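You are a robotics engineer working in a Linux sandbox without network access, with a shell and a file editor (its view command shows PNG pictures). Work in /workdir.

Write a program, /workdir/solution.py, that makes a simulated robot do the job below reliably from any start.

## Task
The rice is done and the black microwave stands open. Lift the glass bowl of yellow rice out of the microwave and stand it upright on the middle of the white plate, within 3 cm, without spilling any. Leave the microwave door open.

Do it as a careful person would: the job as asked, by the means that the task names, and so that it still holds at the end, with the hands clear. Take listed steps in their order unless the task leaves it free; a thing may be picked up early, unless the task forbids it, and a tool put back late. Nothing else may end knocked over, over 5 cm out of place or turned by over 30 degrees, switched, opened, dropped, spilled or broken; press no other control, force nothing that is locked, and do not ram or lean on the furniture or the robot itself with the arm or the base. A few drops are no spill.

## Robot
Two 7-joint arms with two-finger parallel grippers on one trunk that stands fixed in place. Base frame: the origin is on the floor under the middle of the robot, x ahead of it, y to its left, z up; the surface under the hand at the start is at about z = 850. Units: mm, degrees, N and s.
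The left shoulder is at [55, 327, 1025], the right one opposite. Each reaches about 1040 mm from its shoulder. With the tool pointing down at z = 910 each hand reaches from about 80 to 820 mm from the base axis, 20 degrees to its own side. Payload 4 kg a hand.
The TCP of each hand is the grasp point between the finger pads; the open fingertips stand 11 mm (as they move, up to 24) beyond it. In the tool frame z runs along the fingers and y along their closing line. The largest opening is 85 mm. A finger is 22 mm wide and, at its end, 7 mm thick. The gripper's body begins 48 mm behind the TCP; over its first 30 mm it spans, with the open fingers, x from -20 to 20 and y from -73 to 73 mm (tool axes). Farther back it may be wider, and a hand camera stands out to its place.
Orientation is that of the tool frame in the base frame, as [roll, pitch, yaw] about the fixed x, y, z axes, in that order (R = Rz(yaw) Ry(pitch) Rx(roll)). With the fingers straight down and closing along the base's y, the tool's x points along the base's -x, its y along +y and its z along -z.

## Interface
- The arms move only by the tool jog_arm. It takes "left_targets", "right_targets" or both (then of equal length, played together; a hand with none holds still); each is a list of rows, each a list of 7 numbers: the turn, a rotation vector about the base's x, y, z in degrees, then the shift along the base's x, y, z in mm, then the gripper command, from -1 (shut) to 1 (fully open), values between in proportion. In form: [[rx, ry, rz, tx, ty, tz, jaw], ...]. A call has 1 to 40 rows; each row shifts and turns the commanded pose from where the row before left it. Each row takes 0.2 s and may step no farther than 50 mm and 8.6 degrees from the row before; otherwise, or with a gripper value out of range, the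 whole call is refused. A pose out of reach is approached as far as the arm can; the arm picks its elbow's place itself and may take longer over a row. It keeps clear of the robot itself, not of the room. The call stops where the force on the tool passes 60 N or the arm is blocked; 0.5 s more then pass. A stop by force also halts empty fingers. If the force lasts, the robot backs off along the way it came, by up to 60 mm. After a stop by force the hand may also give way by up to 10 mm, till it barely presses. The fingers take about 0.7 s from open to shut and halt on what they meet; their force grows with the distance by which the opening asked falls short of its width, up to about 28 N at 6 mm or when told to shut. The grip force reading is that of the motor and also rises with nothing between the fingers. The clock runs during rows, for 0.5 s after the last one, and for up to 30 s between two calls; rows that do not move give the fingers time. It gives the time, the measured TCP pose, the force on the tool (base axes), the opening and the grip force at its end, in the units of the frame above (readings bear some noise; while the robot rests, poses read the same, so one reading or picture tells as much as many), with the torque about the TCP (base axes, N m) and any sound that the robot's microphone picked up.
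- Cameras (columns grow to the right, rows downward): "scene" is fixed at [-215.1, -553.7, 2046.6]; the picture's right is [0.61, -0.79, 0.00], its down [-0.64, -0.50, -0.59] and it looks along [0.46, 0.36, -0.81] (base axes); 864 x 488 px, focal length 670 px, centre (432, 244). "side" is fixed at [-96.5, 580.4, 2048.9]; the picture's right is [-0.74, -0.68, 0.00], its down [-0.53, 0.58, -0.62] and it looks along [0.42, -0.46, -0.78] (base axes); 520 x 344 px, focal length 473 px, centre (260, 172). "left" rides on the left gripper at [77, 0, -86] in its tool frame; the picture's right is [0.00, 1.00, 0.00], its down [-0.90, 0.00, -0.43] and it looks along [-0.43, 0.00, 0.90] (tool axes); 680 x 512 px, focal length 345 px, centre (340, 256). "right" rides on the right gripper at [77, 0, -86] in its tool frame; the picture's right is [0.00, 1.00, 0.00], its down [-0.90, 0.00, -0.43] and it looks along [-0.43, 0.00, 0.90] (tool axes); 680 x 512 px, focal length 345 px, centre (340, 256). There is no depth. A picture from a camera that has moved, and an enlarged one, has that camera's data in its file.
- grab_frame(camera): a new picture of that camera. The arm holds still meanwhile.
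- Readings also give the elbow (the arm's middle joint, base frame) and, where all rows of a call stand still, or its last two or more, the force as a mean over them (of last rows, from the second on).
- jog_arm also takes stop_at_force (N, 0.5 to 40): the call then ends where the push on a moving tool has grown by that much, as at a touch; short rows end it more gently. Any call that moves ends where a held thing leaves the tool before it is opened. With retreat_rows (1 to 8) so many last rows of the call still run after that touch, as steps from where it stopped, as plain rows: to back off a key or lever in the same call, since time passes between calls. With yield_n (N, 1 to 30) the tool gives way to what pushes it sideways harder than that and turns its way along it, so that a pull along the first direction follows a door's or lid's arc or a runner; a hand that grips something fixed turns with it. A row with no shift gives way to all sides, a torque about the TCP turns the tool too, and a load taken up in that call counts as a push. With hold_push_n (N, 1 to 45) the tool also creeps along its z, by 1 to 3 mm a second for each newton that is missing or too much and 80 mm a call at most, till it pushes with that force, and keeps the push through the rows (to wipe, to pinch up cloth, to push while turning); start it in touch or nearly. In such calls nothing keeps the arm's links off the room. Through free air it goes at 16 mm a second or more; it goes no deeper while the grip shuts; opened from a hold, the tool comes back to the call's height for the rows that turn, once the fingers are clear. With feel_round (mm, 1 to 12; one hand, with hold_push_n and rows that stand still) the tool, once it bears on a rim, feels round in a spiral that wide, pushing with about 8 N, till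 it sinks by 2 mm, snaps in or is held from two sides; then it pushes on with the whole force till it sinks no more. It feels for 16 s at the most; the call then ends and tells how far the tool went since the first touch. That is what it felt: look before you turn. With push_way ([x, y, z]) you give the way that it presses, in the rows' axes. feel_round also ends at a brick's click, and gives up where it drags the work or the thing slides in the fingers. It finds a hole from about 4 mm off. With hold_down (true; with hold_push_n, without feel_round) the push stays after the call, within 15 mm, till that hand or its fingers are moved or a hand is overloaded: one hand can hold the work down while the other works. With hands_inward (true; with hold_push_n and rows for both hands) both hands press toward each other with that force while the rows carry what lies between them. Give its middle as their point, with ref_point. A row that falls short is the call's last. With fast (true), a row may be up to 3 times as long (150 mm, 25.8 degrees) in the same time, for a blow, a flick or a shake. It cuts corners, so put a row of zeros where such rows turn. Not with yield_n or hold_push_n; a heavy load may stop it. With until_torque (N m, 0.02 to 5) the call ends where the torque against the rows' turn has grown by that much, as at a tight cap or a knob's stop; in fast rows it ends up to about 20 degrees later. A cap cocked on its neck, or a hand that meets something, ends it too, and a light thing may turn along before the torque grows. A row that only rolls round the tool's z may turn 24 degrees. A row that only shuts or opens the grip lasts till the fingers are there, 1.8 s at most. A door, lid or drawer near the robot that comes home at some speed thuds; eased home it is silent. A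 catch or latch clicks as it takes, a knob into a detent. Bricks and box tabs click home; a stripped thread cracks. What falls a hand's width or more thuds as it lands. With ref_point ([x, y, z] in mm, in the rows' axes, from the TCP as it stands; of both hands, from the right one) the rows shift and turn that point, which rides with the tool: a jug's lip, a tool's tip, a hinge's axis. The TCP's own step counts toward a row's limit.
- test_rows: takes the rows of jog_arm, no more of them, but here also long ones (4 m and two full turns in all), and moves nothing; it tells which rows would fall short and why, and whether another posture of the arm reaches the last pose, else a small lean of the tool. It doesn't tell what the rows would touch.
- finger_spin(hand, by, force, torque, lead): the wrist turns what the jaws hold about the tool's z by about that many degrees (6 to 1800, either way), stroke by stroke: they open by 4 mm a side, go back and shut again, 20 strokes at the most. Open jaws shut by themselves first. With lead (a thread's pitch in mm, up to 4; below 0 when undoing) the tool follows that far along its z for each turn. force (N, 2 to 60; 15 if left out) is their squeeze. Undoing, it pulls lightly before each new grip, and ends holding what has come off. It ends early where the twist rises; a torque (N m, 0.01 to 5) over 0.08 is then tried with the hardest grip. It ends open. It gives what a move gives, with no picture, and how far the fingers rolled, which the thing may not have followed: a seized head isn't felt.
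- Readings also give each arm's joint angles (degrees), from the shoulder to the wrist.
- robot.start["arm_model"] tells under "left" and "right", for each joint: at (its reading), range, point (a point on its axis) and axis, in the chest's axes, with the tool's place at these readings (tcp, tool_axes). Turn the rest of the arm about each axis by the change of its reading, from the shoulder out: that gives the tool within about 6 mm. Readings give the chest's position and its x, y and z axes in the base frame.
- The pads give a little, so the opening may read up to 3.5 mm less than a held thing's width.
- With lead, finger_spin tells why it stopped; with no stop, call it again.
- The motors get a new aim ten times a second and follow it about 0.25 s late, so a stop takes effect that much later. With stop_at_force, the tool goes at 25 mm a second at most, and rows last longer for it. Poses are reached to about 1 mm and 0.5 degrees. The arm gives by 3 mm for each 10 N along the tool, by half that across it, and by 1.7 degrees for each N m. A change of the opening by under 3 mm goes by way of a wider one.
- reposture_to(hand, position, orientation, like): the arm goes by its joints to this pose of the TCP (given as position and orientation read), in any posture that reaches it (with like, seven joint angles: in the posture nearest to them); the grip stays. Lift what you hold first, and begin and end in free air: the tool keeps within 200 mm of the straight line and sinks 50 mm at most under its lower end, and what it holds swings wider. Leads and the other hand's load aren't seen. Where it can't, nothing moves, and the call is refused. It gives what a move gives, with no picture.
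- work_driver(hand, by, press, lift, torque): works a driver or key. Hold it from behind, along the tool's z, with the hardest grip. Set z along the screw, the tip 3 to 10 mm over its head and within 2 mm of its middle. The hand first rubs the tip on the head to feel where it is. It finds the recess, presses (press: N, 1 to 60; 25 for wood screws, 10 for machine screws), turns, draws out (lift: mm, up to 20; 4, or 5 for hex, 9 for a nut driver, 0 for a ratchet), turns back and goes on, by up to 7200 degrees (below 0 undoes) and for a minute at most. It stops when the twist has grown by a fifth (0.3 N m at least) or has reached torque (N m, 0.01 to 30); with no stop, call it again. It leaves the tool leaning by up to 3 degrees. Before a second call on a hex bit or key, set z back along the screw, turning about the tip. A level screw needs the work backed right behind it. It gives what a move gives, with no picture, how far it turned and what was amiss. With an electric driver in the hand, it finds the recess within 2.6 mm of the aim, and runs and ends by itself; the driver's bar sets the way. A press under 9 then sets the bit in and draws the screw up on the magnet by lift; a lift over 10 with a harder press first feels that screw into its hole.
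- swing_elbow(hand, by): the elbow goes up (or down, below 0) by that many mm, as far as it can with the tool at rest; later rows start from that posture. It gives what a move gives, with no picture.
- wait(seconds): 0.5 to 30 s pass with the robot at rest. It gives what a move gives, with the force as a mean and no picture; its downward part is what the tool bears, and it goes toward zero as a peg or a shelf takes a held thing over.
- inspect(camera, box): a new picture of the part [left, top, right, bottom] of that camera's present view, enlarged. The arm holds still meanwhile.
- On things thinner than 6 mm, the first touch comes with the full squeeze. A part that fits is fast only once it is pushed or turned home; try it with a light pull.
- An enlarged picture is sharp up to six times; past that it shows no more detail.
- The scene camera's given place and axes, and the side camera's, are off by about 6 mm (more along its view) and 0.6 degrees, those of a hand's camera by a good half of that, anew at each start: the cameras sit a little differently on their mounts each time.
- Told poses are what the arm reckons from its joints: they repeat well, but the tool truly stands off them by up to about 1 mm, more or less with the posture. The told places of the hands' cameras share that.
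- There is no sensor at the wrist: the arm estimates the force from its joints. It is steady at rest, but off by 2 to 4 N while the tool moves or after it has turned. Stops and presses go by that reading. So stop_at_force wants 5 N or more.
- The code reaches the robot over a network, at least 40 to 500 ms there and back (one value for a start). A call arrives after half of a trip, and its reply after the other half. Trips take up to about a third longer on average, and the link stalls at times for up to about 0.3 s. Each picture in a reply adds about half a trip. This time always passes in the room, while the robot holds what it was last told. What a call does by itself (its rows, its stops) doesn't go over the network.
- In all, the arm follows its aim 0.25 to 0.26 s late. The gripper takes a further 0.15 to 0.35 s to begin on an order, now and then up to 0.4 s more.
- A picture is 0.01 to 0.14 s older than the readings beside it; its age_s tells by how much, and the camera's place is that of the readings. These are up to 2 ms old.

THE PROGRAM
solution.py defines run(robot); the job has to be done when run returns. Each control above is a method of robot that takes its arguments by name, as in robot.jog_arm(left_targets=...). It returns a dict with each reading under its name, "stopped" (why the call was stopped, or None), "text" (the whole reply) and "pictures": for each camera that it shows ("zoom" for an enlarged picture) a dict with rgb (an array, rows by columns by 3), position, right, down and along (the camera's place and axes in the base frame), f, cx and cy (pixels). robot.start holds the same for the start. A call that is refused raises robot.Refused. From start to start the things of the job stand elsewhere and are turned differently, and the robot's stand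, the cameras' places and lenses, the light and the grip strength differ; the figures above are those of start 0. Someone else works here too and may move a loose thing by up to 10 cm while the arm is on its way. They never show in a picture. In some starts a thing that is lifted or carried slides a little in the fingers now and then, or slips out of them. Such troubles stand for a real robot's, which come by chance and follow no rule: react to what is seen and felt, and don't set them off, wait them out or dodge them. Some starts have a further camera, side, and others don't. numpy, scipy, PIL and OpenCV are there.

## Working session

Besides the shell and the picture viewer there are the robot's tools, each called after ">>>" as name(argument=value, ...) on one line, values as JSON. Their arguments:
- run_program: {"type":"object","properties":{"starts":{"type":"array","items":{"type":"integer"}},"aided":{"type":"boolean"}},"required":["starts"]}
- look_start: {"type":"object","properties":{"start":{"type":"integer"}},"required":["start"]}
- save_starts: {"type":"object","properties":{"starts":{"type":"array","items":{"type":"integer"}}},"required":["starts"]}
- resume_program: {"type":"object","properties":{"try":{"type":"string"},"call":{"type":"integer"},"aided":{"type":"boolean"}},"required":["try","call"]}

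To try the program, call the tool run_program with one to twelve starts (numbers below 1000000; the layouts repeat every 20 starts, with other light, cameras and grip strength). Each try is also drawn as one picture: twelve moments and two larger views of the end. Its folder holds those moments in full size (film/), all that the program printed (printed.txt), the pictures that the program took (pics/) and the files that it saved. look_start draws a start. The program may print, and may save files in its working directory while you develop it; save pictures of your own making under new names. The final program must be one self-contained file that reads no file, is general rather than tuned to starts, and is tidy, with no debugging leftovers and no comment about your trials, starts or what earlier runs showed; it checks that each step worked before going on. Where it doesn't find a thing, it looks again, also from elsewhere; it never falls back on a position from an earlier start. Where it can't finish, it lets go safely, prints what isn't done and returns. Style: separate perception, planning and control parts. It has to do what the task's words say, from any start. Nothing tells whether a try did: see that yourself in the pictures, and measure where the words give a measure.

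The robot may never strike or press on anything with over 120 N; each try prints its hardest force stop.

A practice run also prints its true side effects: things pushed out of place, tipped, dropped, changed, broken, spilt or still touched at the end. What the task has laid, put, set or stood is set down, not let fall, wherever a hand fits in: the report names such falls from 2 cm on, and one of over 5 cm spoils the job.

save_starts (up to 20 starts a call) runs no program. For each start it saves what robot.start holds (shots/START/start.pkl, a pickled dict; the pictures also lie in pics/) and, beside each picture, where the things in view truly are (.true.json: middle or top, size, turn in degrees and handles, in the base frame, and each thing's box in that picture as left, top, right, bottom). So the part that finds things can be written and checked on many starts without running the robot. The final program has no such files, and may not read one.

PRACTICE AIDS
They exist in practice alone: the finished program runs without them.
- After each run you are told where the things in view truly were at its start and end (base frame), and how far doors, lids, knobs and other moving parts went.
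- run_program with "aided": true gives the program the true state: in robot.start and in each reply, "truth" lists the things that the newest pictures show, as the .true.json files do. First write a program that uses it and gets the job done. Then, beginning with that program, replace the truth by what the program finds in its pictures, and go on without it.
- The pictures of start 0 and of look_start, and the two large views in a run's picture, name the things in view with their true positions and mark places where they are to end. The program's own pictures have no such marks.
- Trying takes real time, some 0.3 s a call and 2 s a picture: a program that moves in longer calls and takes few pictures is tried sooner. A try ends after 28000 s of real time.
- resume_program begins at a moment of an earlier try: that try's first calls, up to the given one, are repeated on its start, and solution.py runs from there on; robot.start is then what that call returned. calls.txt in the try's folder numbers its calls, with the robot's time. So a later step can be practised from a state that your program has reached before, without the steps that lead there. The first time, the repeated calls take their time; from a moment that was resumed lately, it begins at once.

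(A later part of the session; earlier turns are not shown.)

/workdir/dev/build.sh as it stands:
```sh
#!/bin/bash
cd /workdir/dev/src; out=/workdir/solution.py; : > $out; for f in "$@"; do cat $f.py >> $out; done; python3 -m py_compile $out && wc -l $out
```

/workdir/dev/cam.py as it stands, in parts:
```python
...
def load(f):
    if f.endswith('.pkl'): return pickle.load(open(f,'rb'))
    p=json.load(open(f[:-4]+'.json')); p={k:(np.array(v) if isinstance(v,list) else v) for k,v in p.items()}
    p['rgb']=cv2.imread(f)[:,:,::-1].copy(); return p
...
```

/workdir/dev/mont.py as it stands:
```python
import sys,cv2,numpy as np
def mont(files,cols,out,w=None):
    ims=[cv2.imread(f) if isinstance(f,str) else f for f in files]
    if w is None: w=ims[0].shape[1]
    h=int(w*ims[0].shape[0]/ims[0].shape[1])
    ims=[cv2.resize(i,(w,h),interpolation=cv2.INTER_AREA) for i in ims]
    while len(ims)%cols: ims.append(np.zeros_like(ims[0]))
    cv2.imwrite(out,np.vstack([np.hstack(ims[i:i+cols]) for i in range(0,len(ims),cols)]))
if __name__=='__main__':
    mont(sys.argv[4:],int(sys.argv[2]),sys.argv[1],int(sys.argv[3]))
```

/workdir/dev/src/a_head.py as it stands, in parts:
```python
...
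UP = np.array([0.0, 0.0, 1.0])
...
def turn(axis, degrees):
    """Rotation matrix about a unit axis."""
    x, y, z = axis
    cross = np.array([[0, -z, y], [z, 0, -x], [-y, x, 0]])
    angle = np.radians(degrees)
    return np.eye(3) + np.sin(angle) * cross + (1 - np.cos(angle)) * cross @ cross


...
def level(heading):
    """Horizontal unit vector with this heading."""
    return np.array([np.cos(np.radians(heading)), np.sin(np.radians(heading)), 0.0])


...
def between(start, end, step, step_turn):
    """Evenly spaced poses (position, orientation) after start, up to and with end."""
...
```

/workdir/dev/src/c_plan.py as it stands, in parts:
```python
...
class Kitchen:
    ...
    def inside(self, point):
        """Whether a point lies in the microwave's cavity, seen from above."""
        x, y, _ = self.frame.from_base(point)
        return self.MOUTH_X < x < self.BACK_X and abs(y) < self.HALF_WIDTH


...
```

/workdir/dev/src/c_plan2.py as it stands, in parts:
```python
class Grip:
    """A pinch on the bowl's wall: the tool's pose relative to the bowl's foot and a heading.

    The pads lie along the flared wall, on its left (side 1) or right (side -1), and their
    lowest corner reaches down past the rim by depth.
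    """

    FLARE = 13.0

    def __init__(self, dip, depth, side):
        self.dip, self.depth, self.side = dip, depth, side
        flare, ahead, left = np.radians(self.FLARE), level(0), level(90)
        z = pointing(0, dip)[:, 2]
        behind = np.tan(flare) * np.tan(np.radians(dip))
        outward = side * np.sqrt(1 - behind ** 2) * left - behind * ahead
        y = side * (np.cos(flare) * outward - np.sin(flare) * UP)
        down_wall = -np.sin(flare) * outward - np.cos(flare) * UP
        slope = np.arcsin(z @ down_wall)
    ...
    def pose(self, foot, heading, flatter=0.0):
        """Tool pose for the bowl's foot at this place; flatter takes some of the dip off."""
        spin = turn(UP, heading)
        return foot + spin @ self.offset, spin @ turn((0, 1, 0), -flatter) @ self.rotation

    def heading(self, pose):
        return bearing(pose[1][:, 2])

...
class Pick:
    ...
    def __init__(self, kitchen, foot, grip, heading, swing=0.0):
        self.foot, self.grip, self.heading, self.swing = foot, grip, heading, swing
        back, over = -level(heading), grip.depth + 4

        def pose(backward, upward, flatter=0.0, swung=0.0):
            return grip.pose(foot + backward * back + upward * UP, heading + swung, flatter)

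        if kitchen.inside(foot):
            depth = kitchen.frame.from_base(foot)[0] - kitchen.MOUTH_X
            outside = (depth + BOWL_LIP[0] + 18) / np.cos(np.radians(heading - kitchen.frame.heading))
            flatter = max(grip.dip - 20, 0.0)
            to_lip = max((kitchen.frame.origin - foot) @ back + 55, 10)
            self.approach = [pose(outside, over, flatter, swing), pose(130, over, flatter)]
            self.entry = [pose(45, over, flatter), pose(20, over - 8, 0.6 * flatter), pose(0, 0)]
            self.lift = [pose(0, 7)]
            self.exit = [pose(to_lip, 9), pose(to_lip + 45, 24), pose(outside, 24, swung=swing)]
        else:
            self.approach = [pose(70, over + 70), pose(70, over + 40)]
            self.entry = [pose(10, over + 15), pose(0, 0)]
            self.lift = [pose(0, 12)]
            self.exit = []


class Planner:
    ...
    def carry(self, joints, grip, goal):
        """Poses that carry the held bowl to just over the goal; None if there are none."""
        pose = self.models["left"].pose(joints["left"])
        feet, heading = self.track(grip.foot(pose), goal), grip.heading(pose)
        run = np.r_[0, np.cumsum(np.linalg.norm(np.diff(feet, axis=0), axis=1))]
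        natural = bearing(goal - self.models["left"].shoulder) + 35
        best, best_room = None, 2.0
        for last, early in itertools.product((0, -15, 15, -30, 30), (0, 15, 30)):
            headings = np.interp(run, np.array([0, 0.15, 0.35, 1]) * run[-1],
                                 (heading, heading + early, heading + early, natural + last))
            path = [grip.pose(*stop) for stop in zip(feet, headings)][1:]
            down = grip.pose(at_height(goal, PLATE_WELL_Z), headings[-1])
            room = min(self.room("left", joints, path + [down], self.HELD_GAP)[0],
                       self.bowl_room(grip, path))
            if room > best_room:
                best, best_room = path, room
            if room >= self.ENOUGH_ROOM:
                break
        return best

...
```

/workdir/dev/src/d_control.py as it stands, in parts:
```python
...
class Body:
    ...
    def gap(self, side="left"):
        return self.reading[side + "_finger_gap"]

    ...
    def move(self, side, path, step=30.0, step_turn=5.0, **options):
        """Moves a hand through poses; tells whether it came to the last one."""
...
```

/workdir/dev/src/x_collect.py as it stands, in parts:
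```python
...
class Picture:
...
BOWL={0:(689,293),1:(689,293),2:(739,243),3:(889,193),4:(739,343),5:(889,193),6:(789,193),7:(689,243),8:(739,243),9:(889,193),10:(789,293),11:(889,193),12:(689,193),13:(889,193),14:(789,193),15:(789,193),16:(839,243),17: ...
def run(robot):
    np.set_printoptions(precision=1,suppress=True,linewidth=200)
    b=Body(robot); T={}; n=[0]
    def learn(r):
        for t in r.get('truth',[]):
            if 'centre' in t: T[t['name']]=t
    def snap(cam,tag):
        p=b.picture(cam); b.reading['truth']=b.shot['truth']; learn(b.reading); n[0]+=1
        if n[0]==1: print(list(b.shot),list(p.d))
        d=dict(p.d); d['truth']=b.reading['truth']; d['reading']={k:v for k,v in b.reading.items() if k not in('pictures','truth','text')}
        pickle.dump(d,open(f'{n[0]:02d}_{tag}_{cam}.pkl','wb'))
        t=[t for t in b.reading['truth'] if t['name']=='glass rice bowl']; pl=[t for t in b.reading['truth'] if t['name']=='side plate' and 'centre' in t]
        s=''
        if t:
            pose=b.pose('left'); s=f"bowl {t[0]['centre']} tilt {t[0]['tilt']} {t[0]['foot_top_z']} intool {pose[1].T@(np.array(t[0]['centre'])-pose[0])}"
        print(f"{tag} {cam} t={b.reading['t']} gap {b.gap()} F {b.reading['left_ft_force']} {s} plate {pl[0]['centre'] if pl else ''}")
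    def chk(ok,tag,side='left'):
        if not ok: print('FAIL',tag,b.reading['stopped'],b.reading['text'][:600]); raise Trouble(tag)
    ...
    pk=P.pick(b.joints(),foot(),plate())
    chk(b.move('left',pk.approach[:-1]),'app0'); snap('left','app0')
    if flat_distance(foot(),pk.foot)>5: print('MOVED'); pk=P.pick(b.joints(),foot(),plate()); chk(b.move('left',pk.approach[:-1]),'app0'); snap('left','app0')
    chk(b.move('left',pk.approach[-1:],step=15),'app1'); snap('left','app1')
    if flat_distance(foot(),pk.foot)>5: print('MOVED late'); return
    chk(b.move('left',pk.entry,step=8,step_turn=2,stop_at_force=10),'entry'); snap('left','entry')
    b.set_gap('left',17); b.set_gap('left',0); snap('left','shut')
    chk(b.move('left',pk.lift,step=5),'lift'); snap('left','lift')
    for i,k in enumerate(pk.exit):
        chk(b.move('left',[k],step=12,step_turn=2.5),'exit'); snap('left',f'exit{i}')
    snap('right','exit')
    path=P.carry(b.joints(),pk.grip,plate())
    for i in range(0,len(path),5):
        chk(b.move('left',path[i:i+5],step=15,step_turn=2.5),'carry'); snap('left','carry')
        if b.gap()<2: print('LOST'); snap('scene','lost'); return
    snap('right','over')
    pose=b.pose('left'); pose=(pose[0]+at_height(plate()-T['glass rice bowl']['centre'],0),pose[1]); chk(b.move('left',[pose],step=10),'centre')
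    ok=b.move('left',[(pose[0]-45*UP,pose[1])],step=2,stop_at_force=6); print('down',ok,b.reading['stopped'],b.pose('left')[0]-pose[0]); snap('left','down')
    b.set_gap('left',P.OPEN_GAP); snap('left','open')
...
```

>>> run_program(starts=[0,11], aided=true)

```text
start 0: the program crashed; ended at 56 s after 38 calls; force stops 0; side effects: rice bowl tipped; rice bowl was dropped, not set down; glass rice bowl was let fall 5 cm into its place; picture: runs/007_start0/film.png
truly, at the start (base frame, mm): glass rice bowl middle [689.0, 293.0, 937.0], turned -90.0 degrees; side plate top [322.0, -385.0, 856.0], turned 87.0 degrees; mug middle [501.0, -487.0, 899.0], turned -90.0 degrees; microwave door middle [313.0, 518.0, 997.0], turned to 95.0 degrees (shut 0.0, open 100.0); counter mat middle [676.0, -344.0, 851.0], its own corners [[475.0, -43.0, 851.0], [477.0, -639.0, 851.0], [879.0, -642.0, 851.0], [877.0, -46.0, 851.0]], 100% lying open; side plate middle [322.0, -385.0, 860.0], turned 87.0 degrees; microwave low power button middle [495.0, 59.0, 1043.0], slid to -0.0 (shut 0.0, open 1.0); glass turntable middle [689.0, 293.0, 910.0], turned -90.0 degrees; turntable carrier middle [689.0, 293.0, 899.0], turned to -0.0 degrees (shut 0.0, open 90.0); microwave medium power button middle [495.0, 31.0, 1043.0], slid to -0.0 (shut 0.0, open 1.0); microwave high power button middle [495.0, 3.0, 1043.0], slid to -0.0 (shut 0.0, open 1.0); microwave middle [681.0, 244.0, 990.0], turned -90.0 degrees
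truly, at the end (base frame, mm): glass rice bowl middle [492.0, 218.0, 892.0], turned -101.0 degrees; side plate top [322.0, -385.0, 856.0], turned 87.0 degrees; microwave low power button middle [495.0, 60.0, 1043.0], slid to -0.0 (shut 0.0, open 1.0); microwave 1 min button middle [495.0, 53.0, 994.0], slid to -0.0 (shut 0.0, open 1.0); microwave stop button middle [495.0, 53.0, 961.0], slid to -0.0 (shut 0.0, open 1.0); microwave medium power button middle [495.0, 32.0, 1043.0], slid to -0.0 (shut 0.0, open 1.0); microwave 10 s button middle [495.0, 11.0, 994.0], slid to -0.0 (shut 0.0, open 1.0); side plate middle [322.0, -385.0, 860.0], turned 87.0 degrees; microwave start button middle [495.0, 11.0, 961.0], slid to -0.0 (shut 0.0, open 1.0); microwave high power button middle [495.0, 4.0, 1043.0], slid to -0.0 (shut 0.0, open 1.0); microwave middle [681.0, 245.0, 990.0], turned -90.0 degrees; glass turntable middle [689.0, 293.0, 910.0], turned -89.0 degrees; turntable carrier middle [689.0, 293.0, 899.0], turned to 0.8 degrees (shut 0.0, open 90.0); mug middle [501.0, -487.0, 899.0], turned -90.0 degrees; microwave door middle [313.0, 518.0, 997.0], turned to 95.0 degrees (shut 0.0, open 100.0)
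truly, parts that move: microwave door turns from 0 (shut) to 100 (open) degrees: 95 at the start, 95 to 95 on the way, 95 at the end; microwave low power button slides from 0 (shut) to 1 (open) mm: -0 at the start, -0 to -0 on the way, -0 at the end; turntable carrier turns from 0 (shut) to 90 (open) degrees: -0 at the start, -0 to 0.8 on the way, 0.8 at the end; microwave medium power button slides from 0 (shut) to 1 (open) mm: -0 at the start, -0 to -0 on the way, -0 at the end; microwave high power button slides from 0 (shut) to 1 (open) mm: -0 at the start, -0 to -0 on the way, -0 at the end; microwave 1 min button slides from 0 (shut) to 1 (open) mm: -0 at the start, -0 to -0 on the way, -0 at the end; microwave stop button slides from 0 (shut) to 1 (open) mm: -0 at the start, -0 to -0 on the way, -0 at the end; microwave 10 s button slides from 0 (shut) to 1 (open) mm: -0 at the start, -0 to -0 on the way, -0 at the end
4.1  318.6] plate [322.0, -385.0, 860.0]
app0 left t=35.7 gap 36.7 F [1.8, -6.2, 2.7] bowl [689.0, 293.0, 937.0] tilt 0 [908.0, 965.0] intool [  -9.8 -133.1  270.2] plate [322.0, -385.0, 860.0]
app1 left t=38.6 gap 36.7 F [0.7, -4.3, 1.7] bowl [689.0, 293.0, 937.0] tilt 0 [908.0, 965.0] intool [ 16.2 -56.7 150.1] plate [322.0, -385.0, 860.0]
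entry left t=44.8 gap 36.7 F [0.4, -0.1, 0.9] bowl [689.0, 293.0, 937.0] tilt 0 [908.0, 965.0] intool [ 36.2 -49.4  24.1] plate [322.0, -385.0, 860.0]
shut left t=48.6 gap 6.8 F [0.2, -0.1, -0.1] bowl [690.0, 294.0, 937.0] tilt 1 [908.0, 966.0] intool [ 35.3 -48.9  25.7] plate [322.0, -385.0, 860.0]
lift left t=49.7 gap 6.5 F [1.1, 1.3, -3.8] bowl [690.0, 298.0, 939.0] tilt 3 [906.0, 971.0] intool [ 36.8 -46.4  28.4] plate [322.0, -385.0, 860.0]
exit0 left t=51.5 gap 5.0 F [2.5, -0.3, -0.8] bowl [646.0, 275.0, 939.0] tilt 5 [903.0, 974.0] intool [ 37.8 -47.9  35.7] plate [322.0, -385.0, 860.0]
exit1 left t=53.0 gap 5.0 F [2.3, 1.6, -2.7] bowl [606.0, 256.0, 953.0] tilt 5 [919.0, 988.0] intool [ 38.6 -47.3  36.1] plate [322.0, -385.0, 860.0]
FAIL exit stopped in row 13 (left hand): the held thing left the tool; the commanded pose is now the measured one t: 56.3
left_position: [449.6, 240.8, 992.3]
left_orientation: [-154.3, 57.9, -115.4]
left_ft_force: [1.2, -1.9, 2.2]
left_ft_torque: [0.32, 0.19, 0.34]
left_finger_gap: 0.0
left_grip_force: 22.7
left_joint angles: [48.9, 21.2, -8.3, 131.0, 76.0, 68.2, 15.0]
left_elbow: [164.1, 220.1, 1417.0]
right_position: [292.0, -436.1, 1086.3]
right_orientation: [-179.6, 13.8, -119.7]
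right_ft_force: [0.3, -2.0, 1.2]
right_ft_torque: [0.15, 0.27, -0.11]
right_finger_gap: 85.3
right_grip_force: 0.0
right_joint angles: [-18.3, -8.2, 19.6, 107.8, -11.1, 81.7, -80.3]
right_elbow: [3.0, -317.0, 1442.0]
left jo
Traceback (most recent call last):
  File "solution.py", line 620, in run
    chk(b.move('left',[k],step=12,step_turn=2.5),'exit'); snap('left',f'exit{i}')
    ~~~^^^^^^^^^^^^^^^^^^^^^^^^^^^^^^^^^^^^^^^^^^^^^^^^^
  File "solution.py", line 601, in chk
    if not ok: print('FAIL',tag,b.reading['stopped'],b.reading['text'][:600]); raise Trouble(tag)
                                                                               ^^^^^^^^^^^^^^^^^^
<run_path>.Trouble: exit

start 11: the program crashed; ended at 54 s after 24 calls; force stops 0; side effects: none; picture: runs/007_start11/film.png
truly, at the start (base frame, mm): side plate top [614.0, -354.0, 856.0], turned 7.0 degrees; microwave high power button middle [695.0, -97.0, 1043.0], slid to -0.0 (shut 0.0, open 1.0); microwave door middle [513.0, 418.0, 997.0], turned to 95.0 degrees (shut 0.0, open 100.0); microwave medium power button middle [695.0, -69.0, 1043.0], slid to -0.0 (shut 0.0, open 1.0); side plate middle [614.0, -354.0, 860.0], turned 7.0 degrees; microwave 10 s button middle [695.0, -90.0, 994.0], slid to -0.0 (shut 0.0, open 1.0); microwave low power button middle [695.0, -41.0, 1043.0], slid to -0.0 (shut 0.0, open 1.0); microwave start button middle [695.0, -90.0, 961.0], slid to -0.0 (shut 0.0, open 1.0); microwave 1 min button middle [695.0, -48.0, 994.0], slid to -0.0 (shut 0.0, open 1.0); microwave stop button middle [695.0, -48.0, 961.0], slid to -0.0 (shut 0.0, open 1.0)
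truly, at the end (base frame, mm): glass rice bowl middle [889.0, 193.0, 937.0], turned -90.0 degrees; side plate top [614.0, -354.0, 856.0], turned 7.0 degrees; microwave door middle [513.0, 418.0, 997.0], turned to 95.0 degrees (shut 0.0, open 100.0); microwave low power button middle [695.0, -41.0, 1043.0], slid to -0.0 (shut 0.0, open 1.0); microwave 1 min button middle [695.0, -48.0, 994.0], slid to -0.0 (shut 0.0, open 1.0); side plate middle [614.0, -354.0, 860.0], turned 7.0 degrees; microwave medium power button middle [695.0, -69.0, 1043.0], slid to -0.0 (shut 0.0, open 1.0); microwave stop button middle [695.0, -48.0, 961.0], slid to -0.0 (shut 0.0, open 1.0); microwave high power button middle [695.0, -97.0, 1043.0], slid to -0.0 (shut 0.0, open 1.0); microwave 10 s button middle [695.0, -90.0, 994.0], slid to -0.0 (shut 0.0, open 1.0); microwave start button middle [695.0, -90.0, 961.0], slid to -0.0 (shut 0.0, open 1.0)
truly, parts that move: microwave high power button slides from 0 (shut) to 1 (open) mm: -0 at the start, -0 to -0 on the way, -0 at the end; microwave door turns from 0 (shut) to 100 (open) degrees: 95 at the start, 95 to 95 on the way, 95 at the end; microwave medium power button slides from 0 (shut) to 1 (open) mm: -0 at the start, -0 to -0 on the way, -0 at the end; microwave 10 s button slides from 0 (shut) to 1 (open) mm: -0 at the start, -0 to -0 on the way, -0 at the end; microwave low power button slides from 0 (shut) to 1 (open) mm: -0 at the start, -0 to -0 on the way, -0 at the end; microwave start button slides from 0 (shut) to 1 (open) mm: -0 at the start, -0 to -0 on the way, -0 at the end; microwave 1 min button slides from 0 (shut) to 1 (open) mm: -0 at the start, -0 to -0 on the way, -0 at the end; microwave stop button slides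 from 0 (shut) to 1 (open) mm: -0 at the start, -0 to -0 on the way, -0 at the end
right [ -20.5  -15.1   -0.2  113.1   -0.2   77.9 -129.7] 29.5
left [ 52.3  -2.8  -5.6 112.9  37.   69.9  82.9] 52.3
['stopped', 'text', 'taken', 'truth', 'pictures'] ['position', 'right', 'down', 'along', 'f', 'cx', 'cy', 'age_s', 'rgb']
ready left t=52.3 gap 85.3 F [1.9, -0.1, 1.1] bowl [889.0, 193.0, 937.0] tilt 0 [908.0, 965.0] intool [-311.1 -212.8  395.9] plate [614.0, -354.0, 860.0]
ready right t=52.3 gap 85.3 F [1.9, -0.1, 1.1] bowl [889.0, 193.0, 937.0] tilt 0 [908.0, 965.0] intool [-311.1 -212.8  395.9] plate [614.0, -354.0, 860.0]
ready scene t=52.3 gap 85.3 F [1.9, -0.1, 1.1] bowl [889.0, 193.0, 937.0] tilt 0 [908.0, 965.0] intool [-311.1 -212.8  395.9] plate [614.0, -354.0, 860.0]
Traceback (most recent call last):
  File "solution.py", line 607, in run
    c=T['glass turntable']['centre']; K=Kitchen(Frame(c[0],c[1])); P=Planner(M,K)
      ~^^^^^^^^^^^^^^^^^^^
KeyError: 'glass turntable'
```

View /workdir/runs/007_start0/film.png

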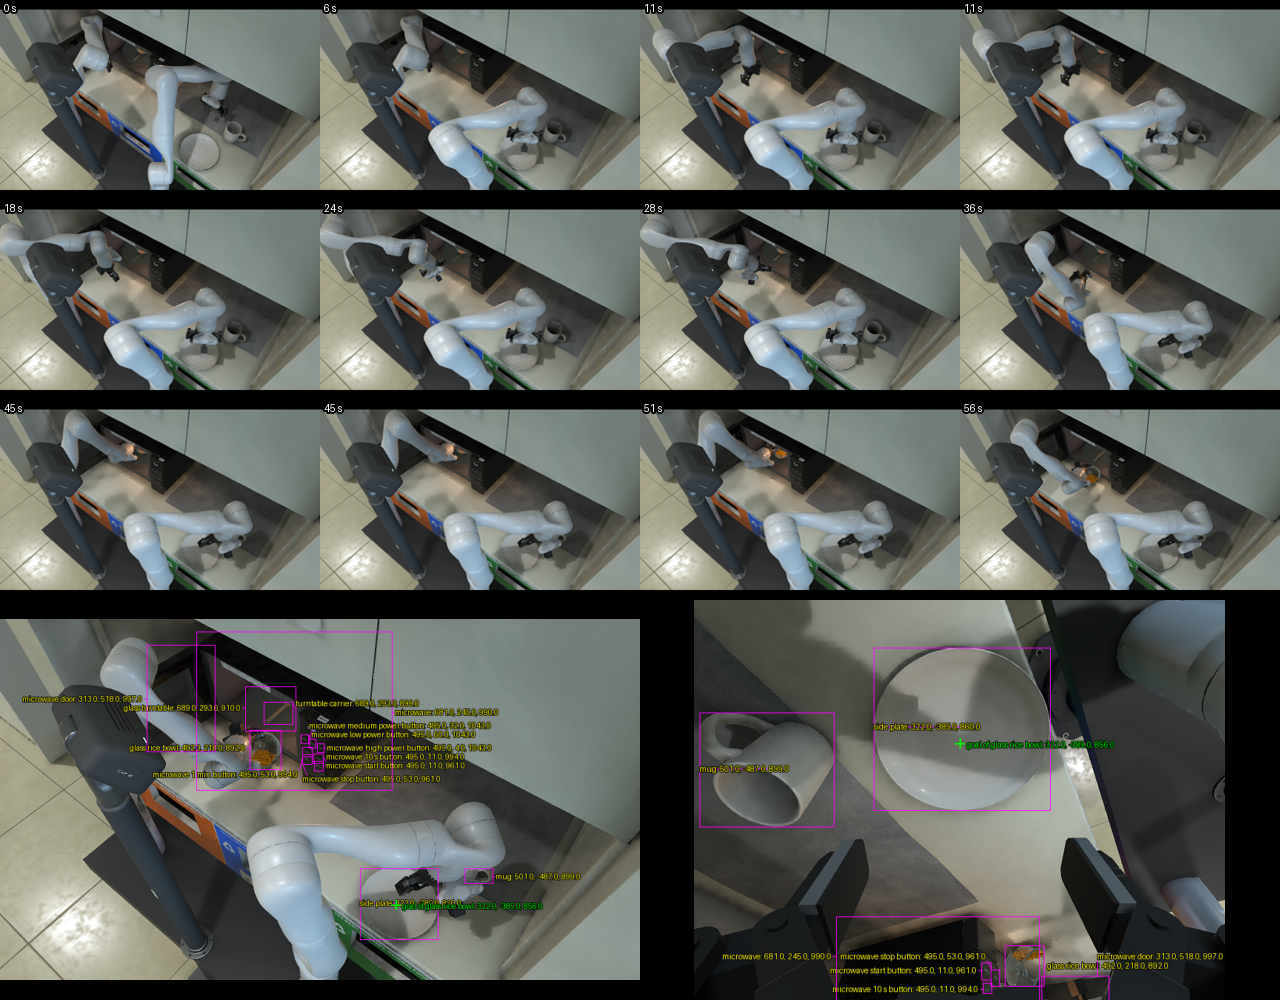

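```bash
cd /workdir; cat runs/007_start0/calls.txt | cut -c1-200 | tail -24; ls runs/007_start0; cat > dev/pk.py <<'E'
import sys,pickle,cv2
from mont import mont
ims=[]
for f in sys.argv[4:]:
    p=pickle.load(open(f,'rb')); im=p['rgb'][:,:,::-1].copy()
    if 'left' in f.split('/')[-1]: im=im[::-1,::-1].copy()
    cv2.putText(im,f.replace('runs/',''),(5,20),0,0.6,(0,255,0),2); ims.append(im)
mont(ims,int(sys.argv[2]),sys.argv[1],int(sys.argv[3]))
E
python3 dev/pk.py dev/m1.png 3 600 runs/007_start0/*left.pkl
```

```text
15 26.4 s reposture_to
16 27.4 s reposture_to
17 27.5 s grab_frame
18 27.7 s grab_frame
19 27.9 s grab_frame
20 30.1 s jog_arm
21 30.2 s grab_frame
22 32.3 s jog_arm
23 35.7 s jog_arm
24 35.8 s grab_frame
25 38.6 s jog_arm
26 38.7 s grab_frame
27 44.8 s jog_arm
28 44.9 s grab_frame
29 46.8 s jog_arm
30 48.6 s jog_arm
31 48.6 s grab_frame
32 49.7 s jog_arm
33 49.8 s grab_frame
34 51.5 s jog_arm
35 51.5 s grab_frame
36 53.0 s jog_arm
37 53.1 s grab_frame
38 56.3 s jog_arm
01_ready_left.pkl
02_ready_right.pkl
03_ready_scene.pkl
04_view_right.pkl
05_app0_left.pkl
06_app1_left.pkl
07_entry_left.pkl
08_shut_left.pkl
09_lift_left.pkl
10_exit0_left.pkl
11_exit1_left.pkl
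calls.txt
film
film.png
pics
printed.txt
solution.py
```

View /workdir/dev/m1.png

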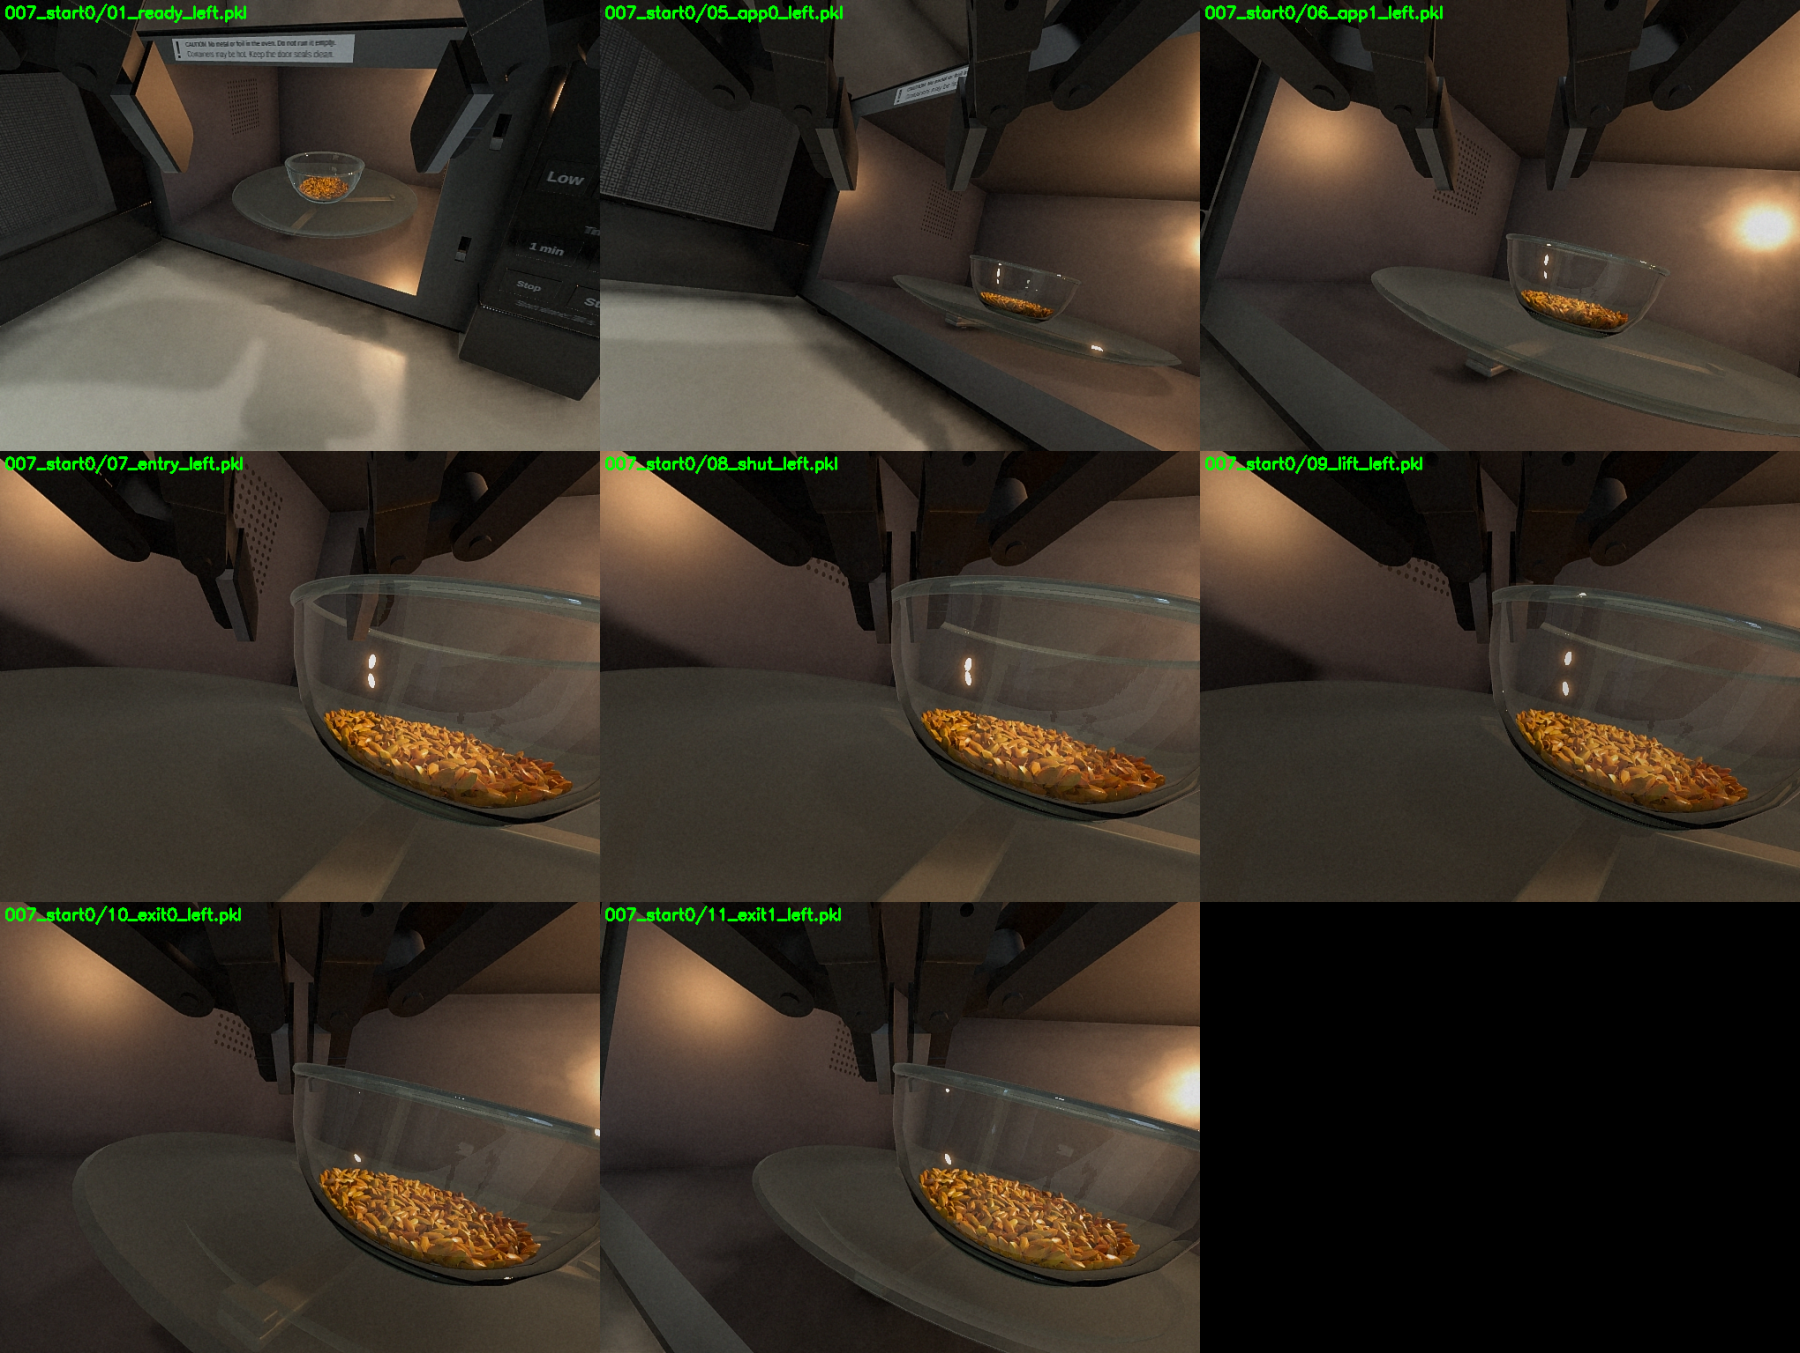

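```bash
cd /workdir; python3 - <<'E'
s=open('dev/src/c_plan2.py').read()
s=s.replace("""    FLARE = 13.0
""","""    FLARE = 13.0
    SAG = 4.0                   # degrees that the bowl tilts in the pads once it hangs
""")
s=s.replace("""    def heading(self, pose):
""","""    def carrying(self, foot, heading):
        \"\"\"Like pose, but rolled about the pinch so that the hanging bowl is level.\"\"\"
        position, rotation = self.pose(foot, heading)
        return position, turn(level(heading), -self.side * self.SAG) @ rotation

    def heading(self, pose):
""")
s=s.replace("""        if kitchen.inside(foot):
            depth =""","""        def held(backward, upward, swung=0.0):
            return grip.carrying(foot + backward * back + upward * UP, heading + swung)

        if kitchen.inside(foot):
            depth =""")
s=s.replace("self.lift = [pose(0, 7)]","self.lift = [held(0, 7)]").replace("self.exit = [pose(to_lip, 9), pose(to_lip + 45, 24), pose(outside, 24, swung=swing)]","self.exit = [held(to_lip, 11), held(to_lip + 45, 24), held(outside, 24, swing)]").replace("self.lift = [pose(0, 12)]","self.lift = [held(0, 12)]")
s=s.replace("path = [grip.pose(*stop) for stop in zip(feet, headings)][1:]","path = [grip.carrying(*stop) for stop in zip(feet, headings)][1:]")
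open('dev/src/c_plan2.py','w').write(s)
s=open('dev/src/x_collect.py').read()
s=s.replace("c=T['glass turntable']['centre']","c=T['glass rice bowl']['centre']")
s=s.replace("""    for i,k in enumerate(pk.exit):
        chk(b.move('left',[k],step=12,step_turn=2.5),'exit'); snap('left',f'exit{i}')
""","""    last=pk.lift[-1]
    for i,k in enumerate(pk.exit):
        for kk in between(last,k,60,10):
            chk(b.move('left',[kk],step=12,step_turn=2.5),'exit'); snap('left',f'exit{i}')
        last=k
""")
s=s.replace("def run(robot):","def run(robot):\n    try: job(robot)\n    except Trouble: robot.wait(seconds=1)\ndef job(robot):")
s=s.replace("b.reading['text'][:600]","b.reading['t']").replace("gap {b.gap()} F","gap {b.gap()} gf {b.reading['left_grip_force']} F").replace("        if n[0]==1: print(list(b.shot),list(p.d))","").replace("n[0]+=1\n\n","n[0]+=1\n")
open('dev/src/x_collect.py','w').write(s)
E
dev/build.sh a_head c_plan c_plan2 d_control x_collect; python3 dev/t5.py | grep -v view | cut -c1-110 | head -5
```

```text
645 /workdir/solution.py
0 (689, 293) [ 322. -385.  860.] 1.1s h25.0 sw15 dip28.5 side1 rooms 7 5 16 hend -37 [ 63.  22.  -3. 129.  65.
1 (689, 293) [ 297. -319.  860.] 1.1s h25.0 sw15 dip28.5 side1 rooms 7 5 14 hend -37 [ 63.  22.  -3. 129.  65.
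2 (739, 243) [ 370. -350.  860.] 0.8s h20.0 sw15 dip28.5 side1 rooms 10 11 20 hend -33 [ 60.  24.   2. 126.  7
3 (889, 193) [ 522. -315.  860.] 0.7s h20.0 sw0 dip28.5 side1 rooms 10 5 37 hend -22 [ 48.  30.  11. 114.  95.
4 (739, 343) [ 375. -341.  860.] 1.1s h25.0 sw15 dip28.5 side1 rooms 9 5 19 hend -32 [ 56.  20.   5. 133.  76.
```

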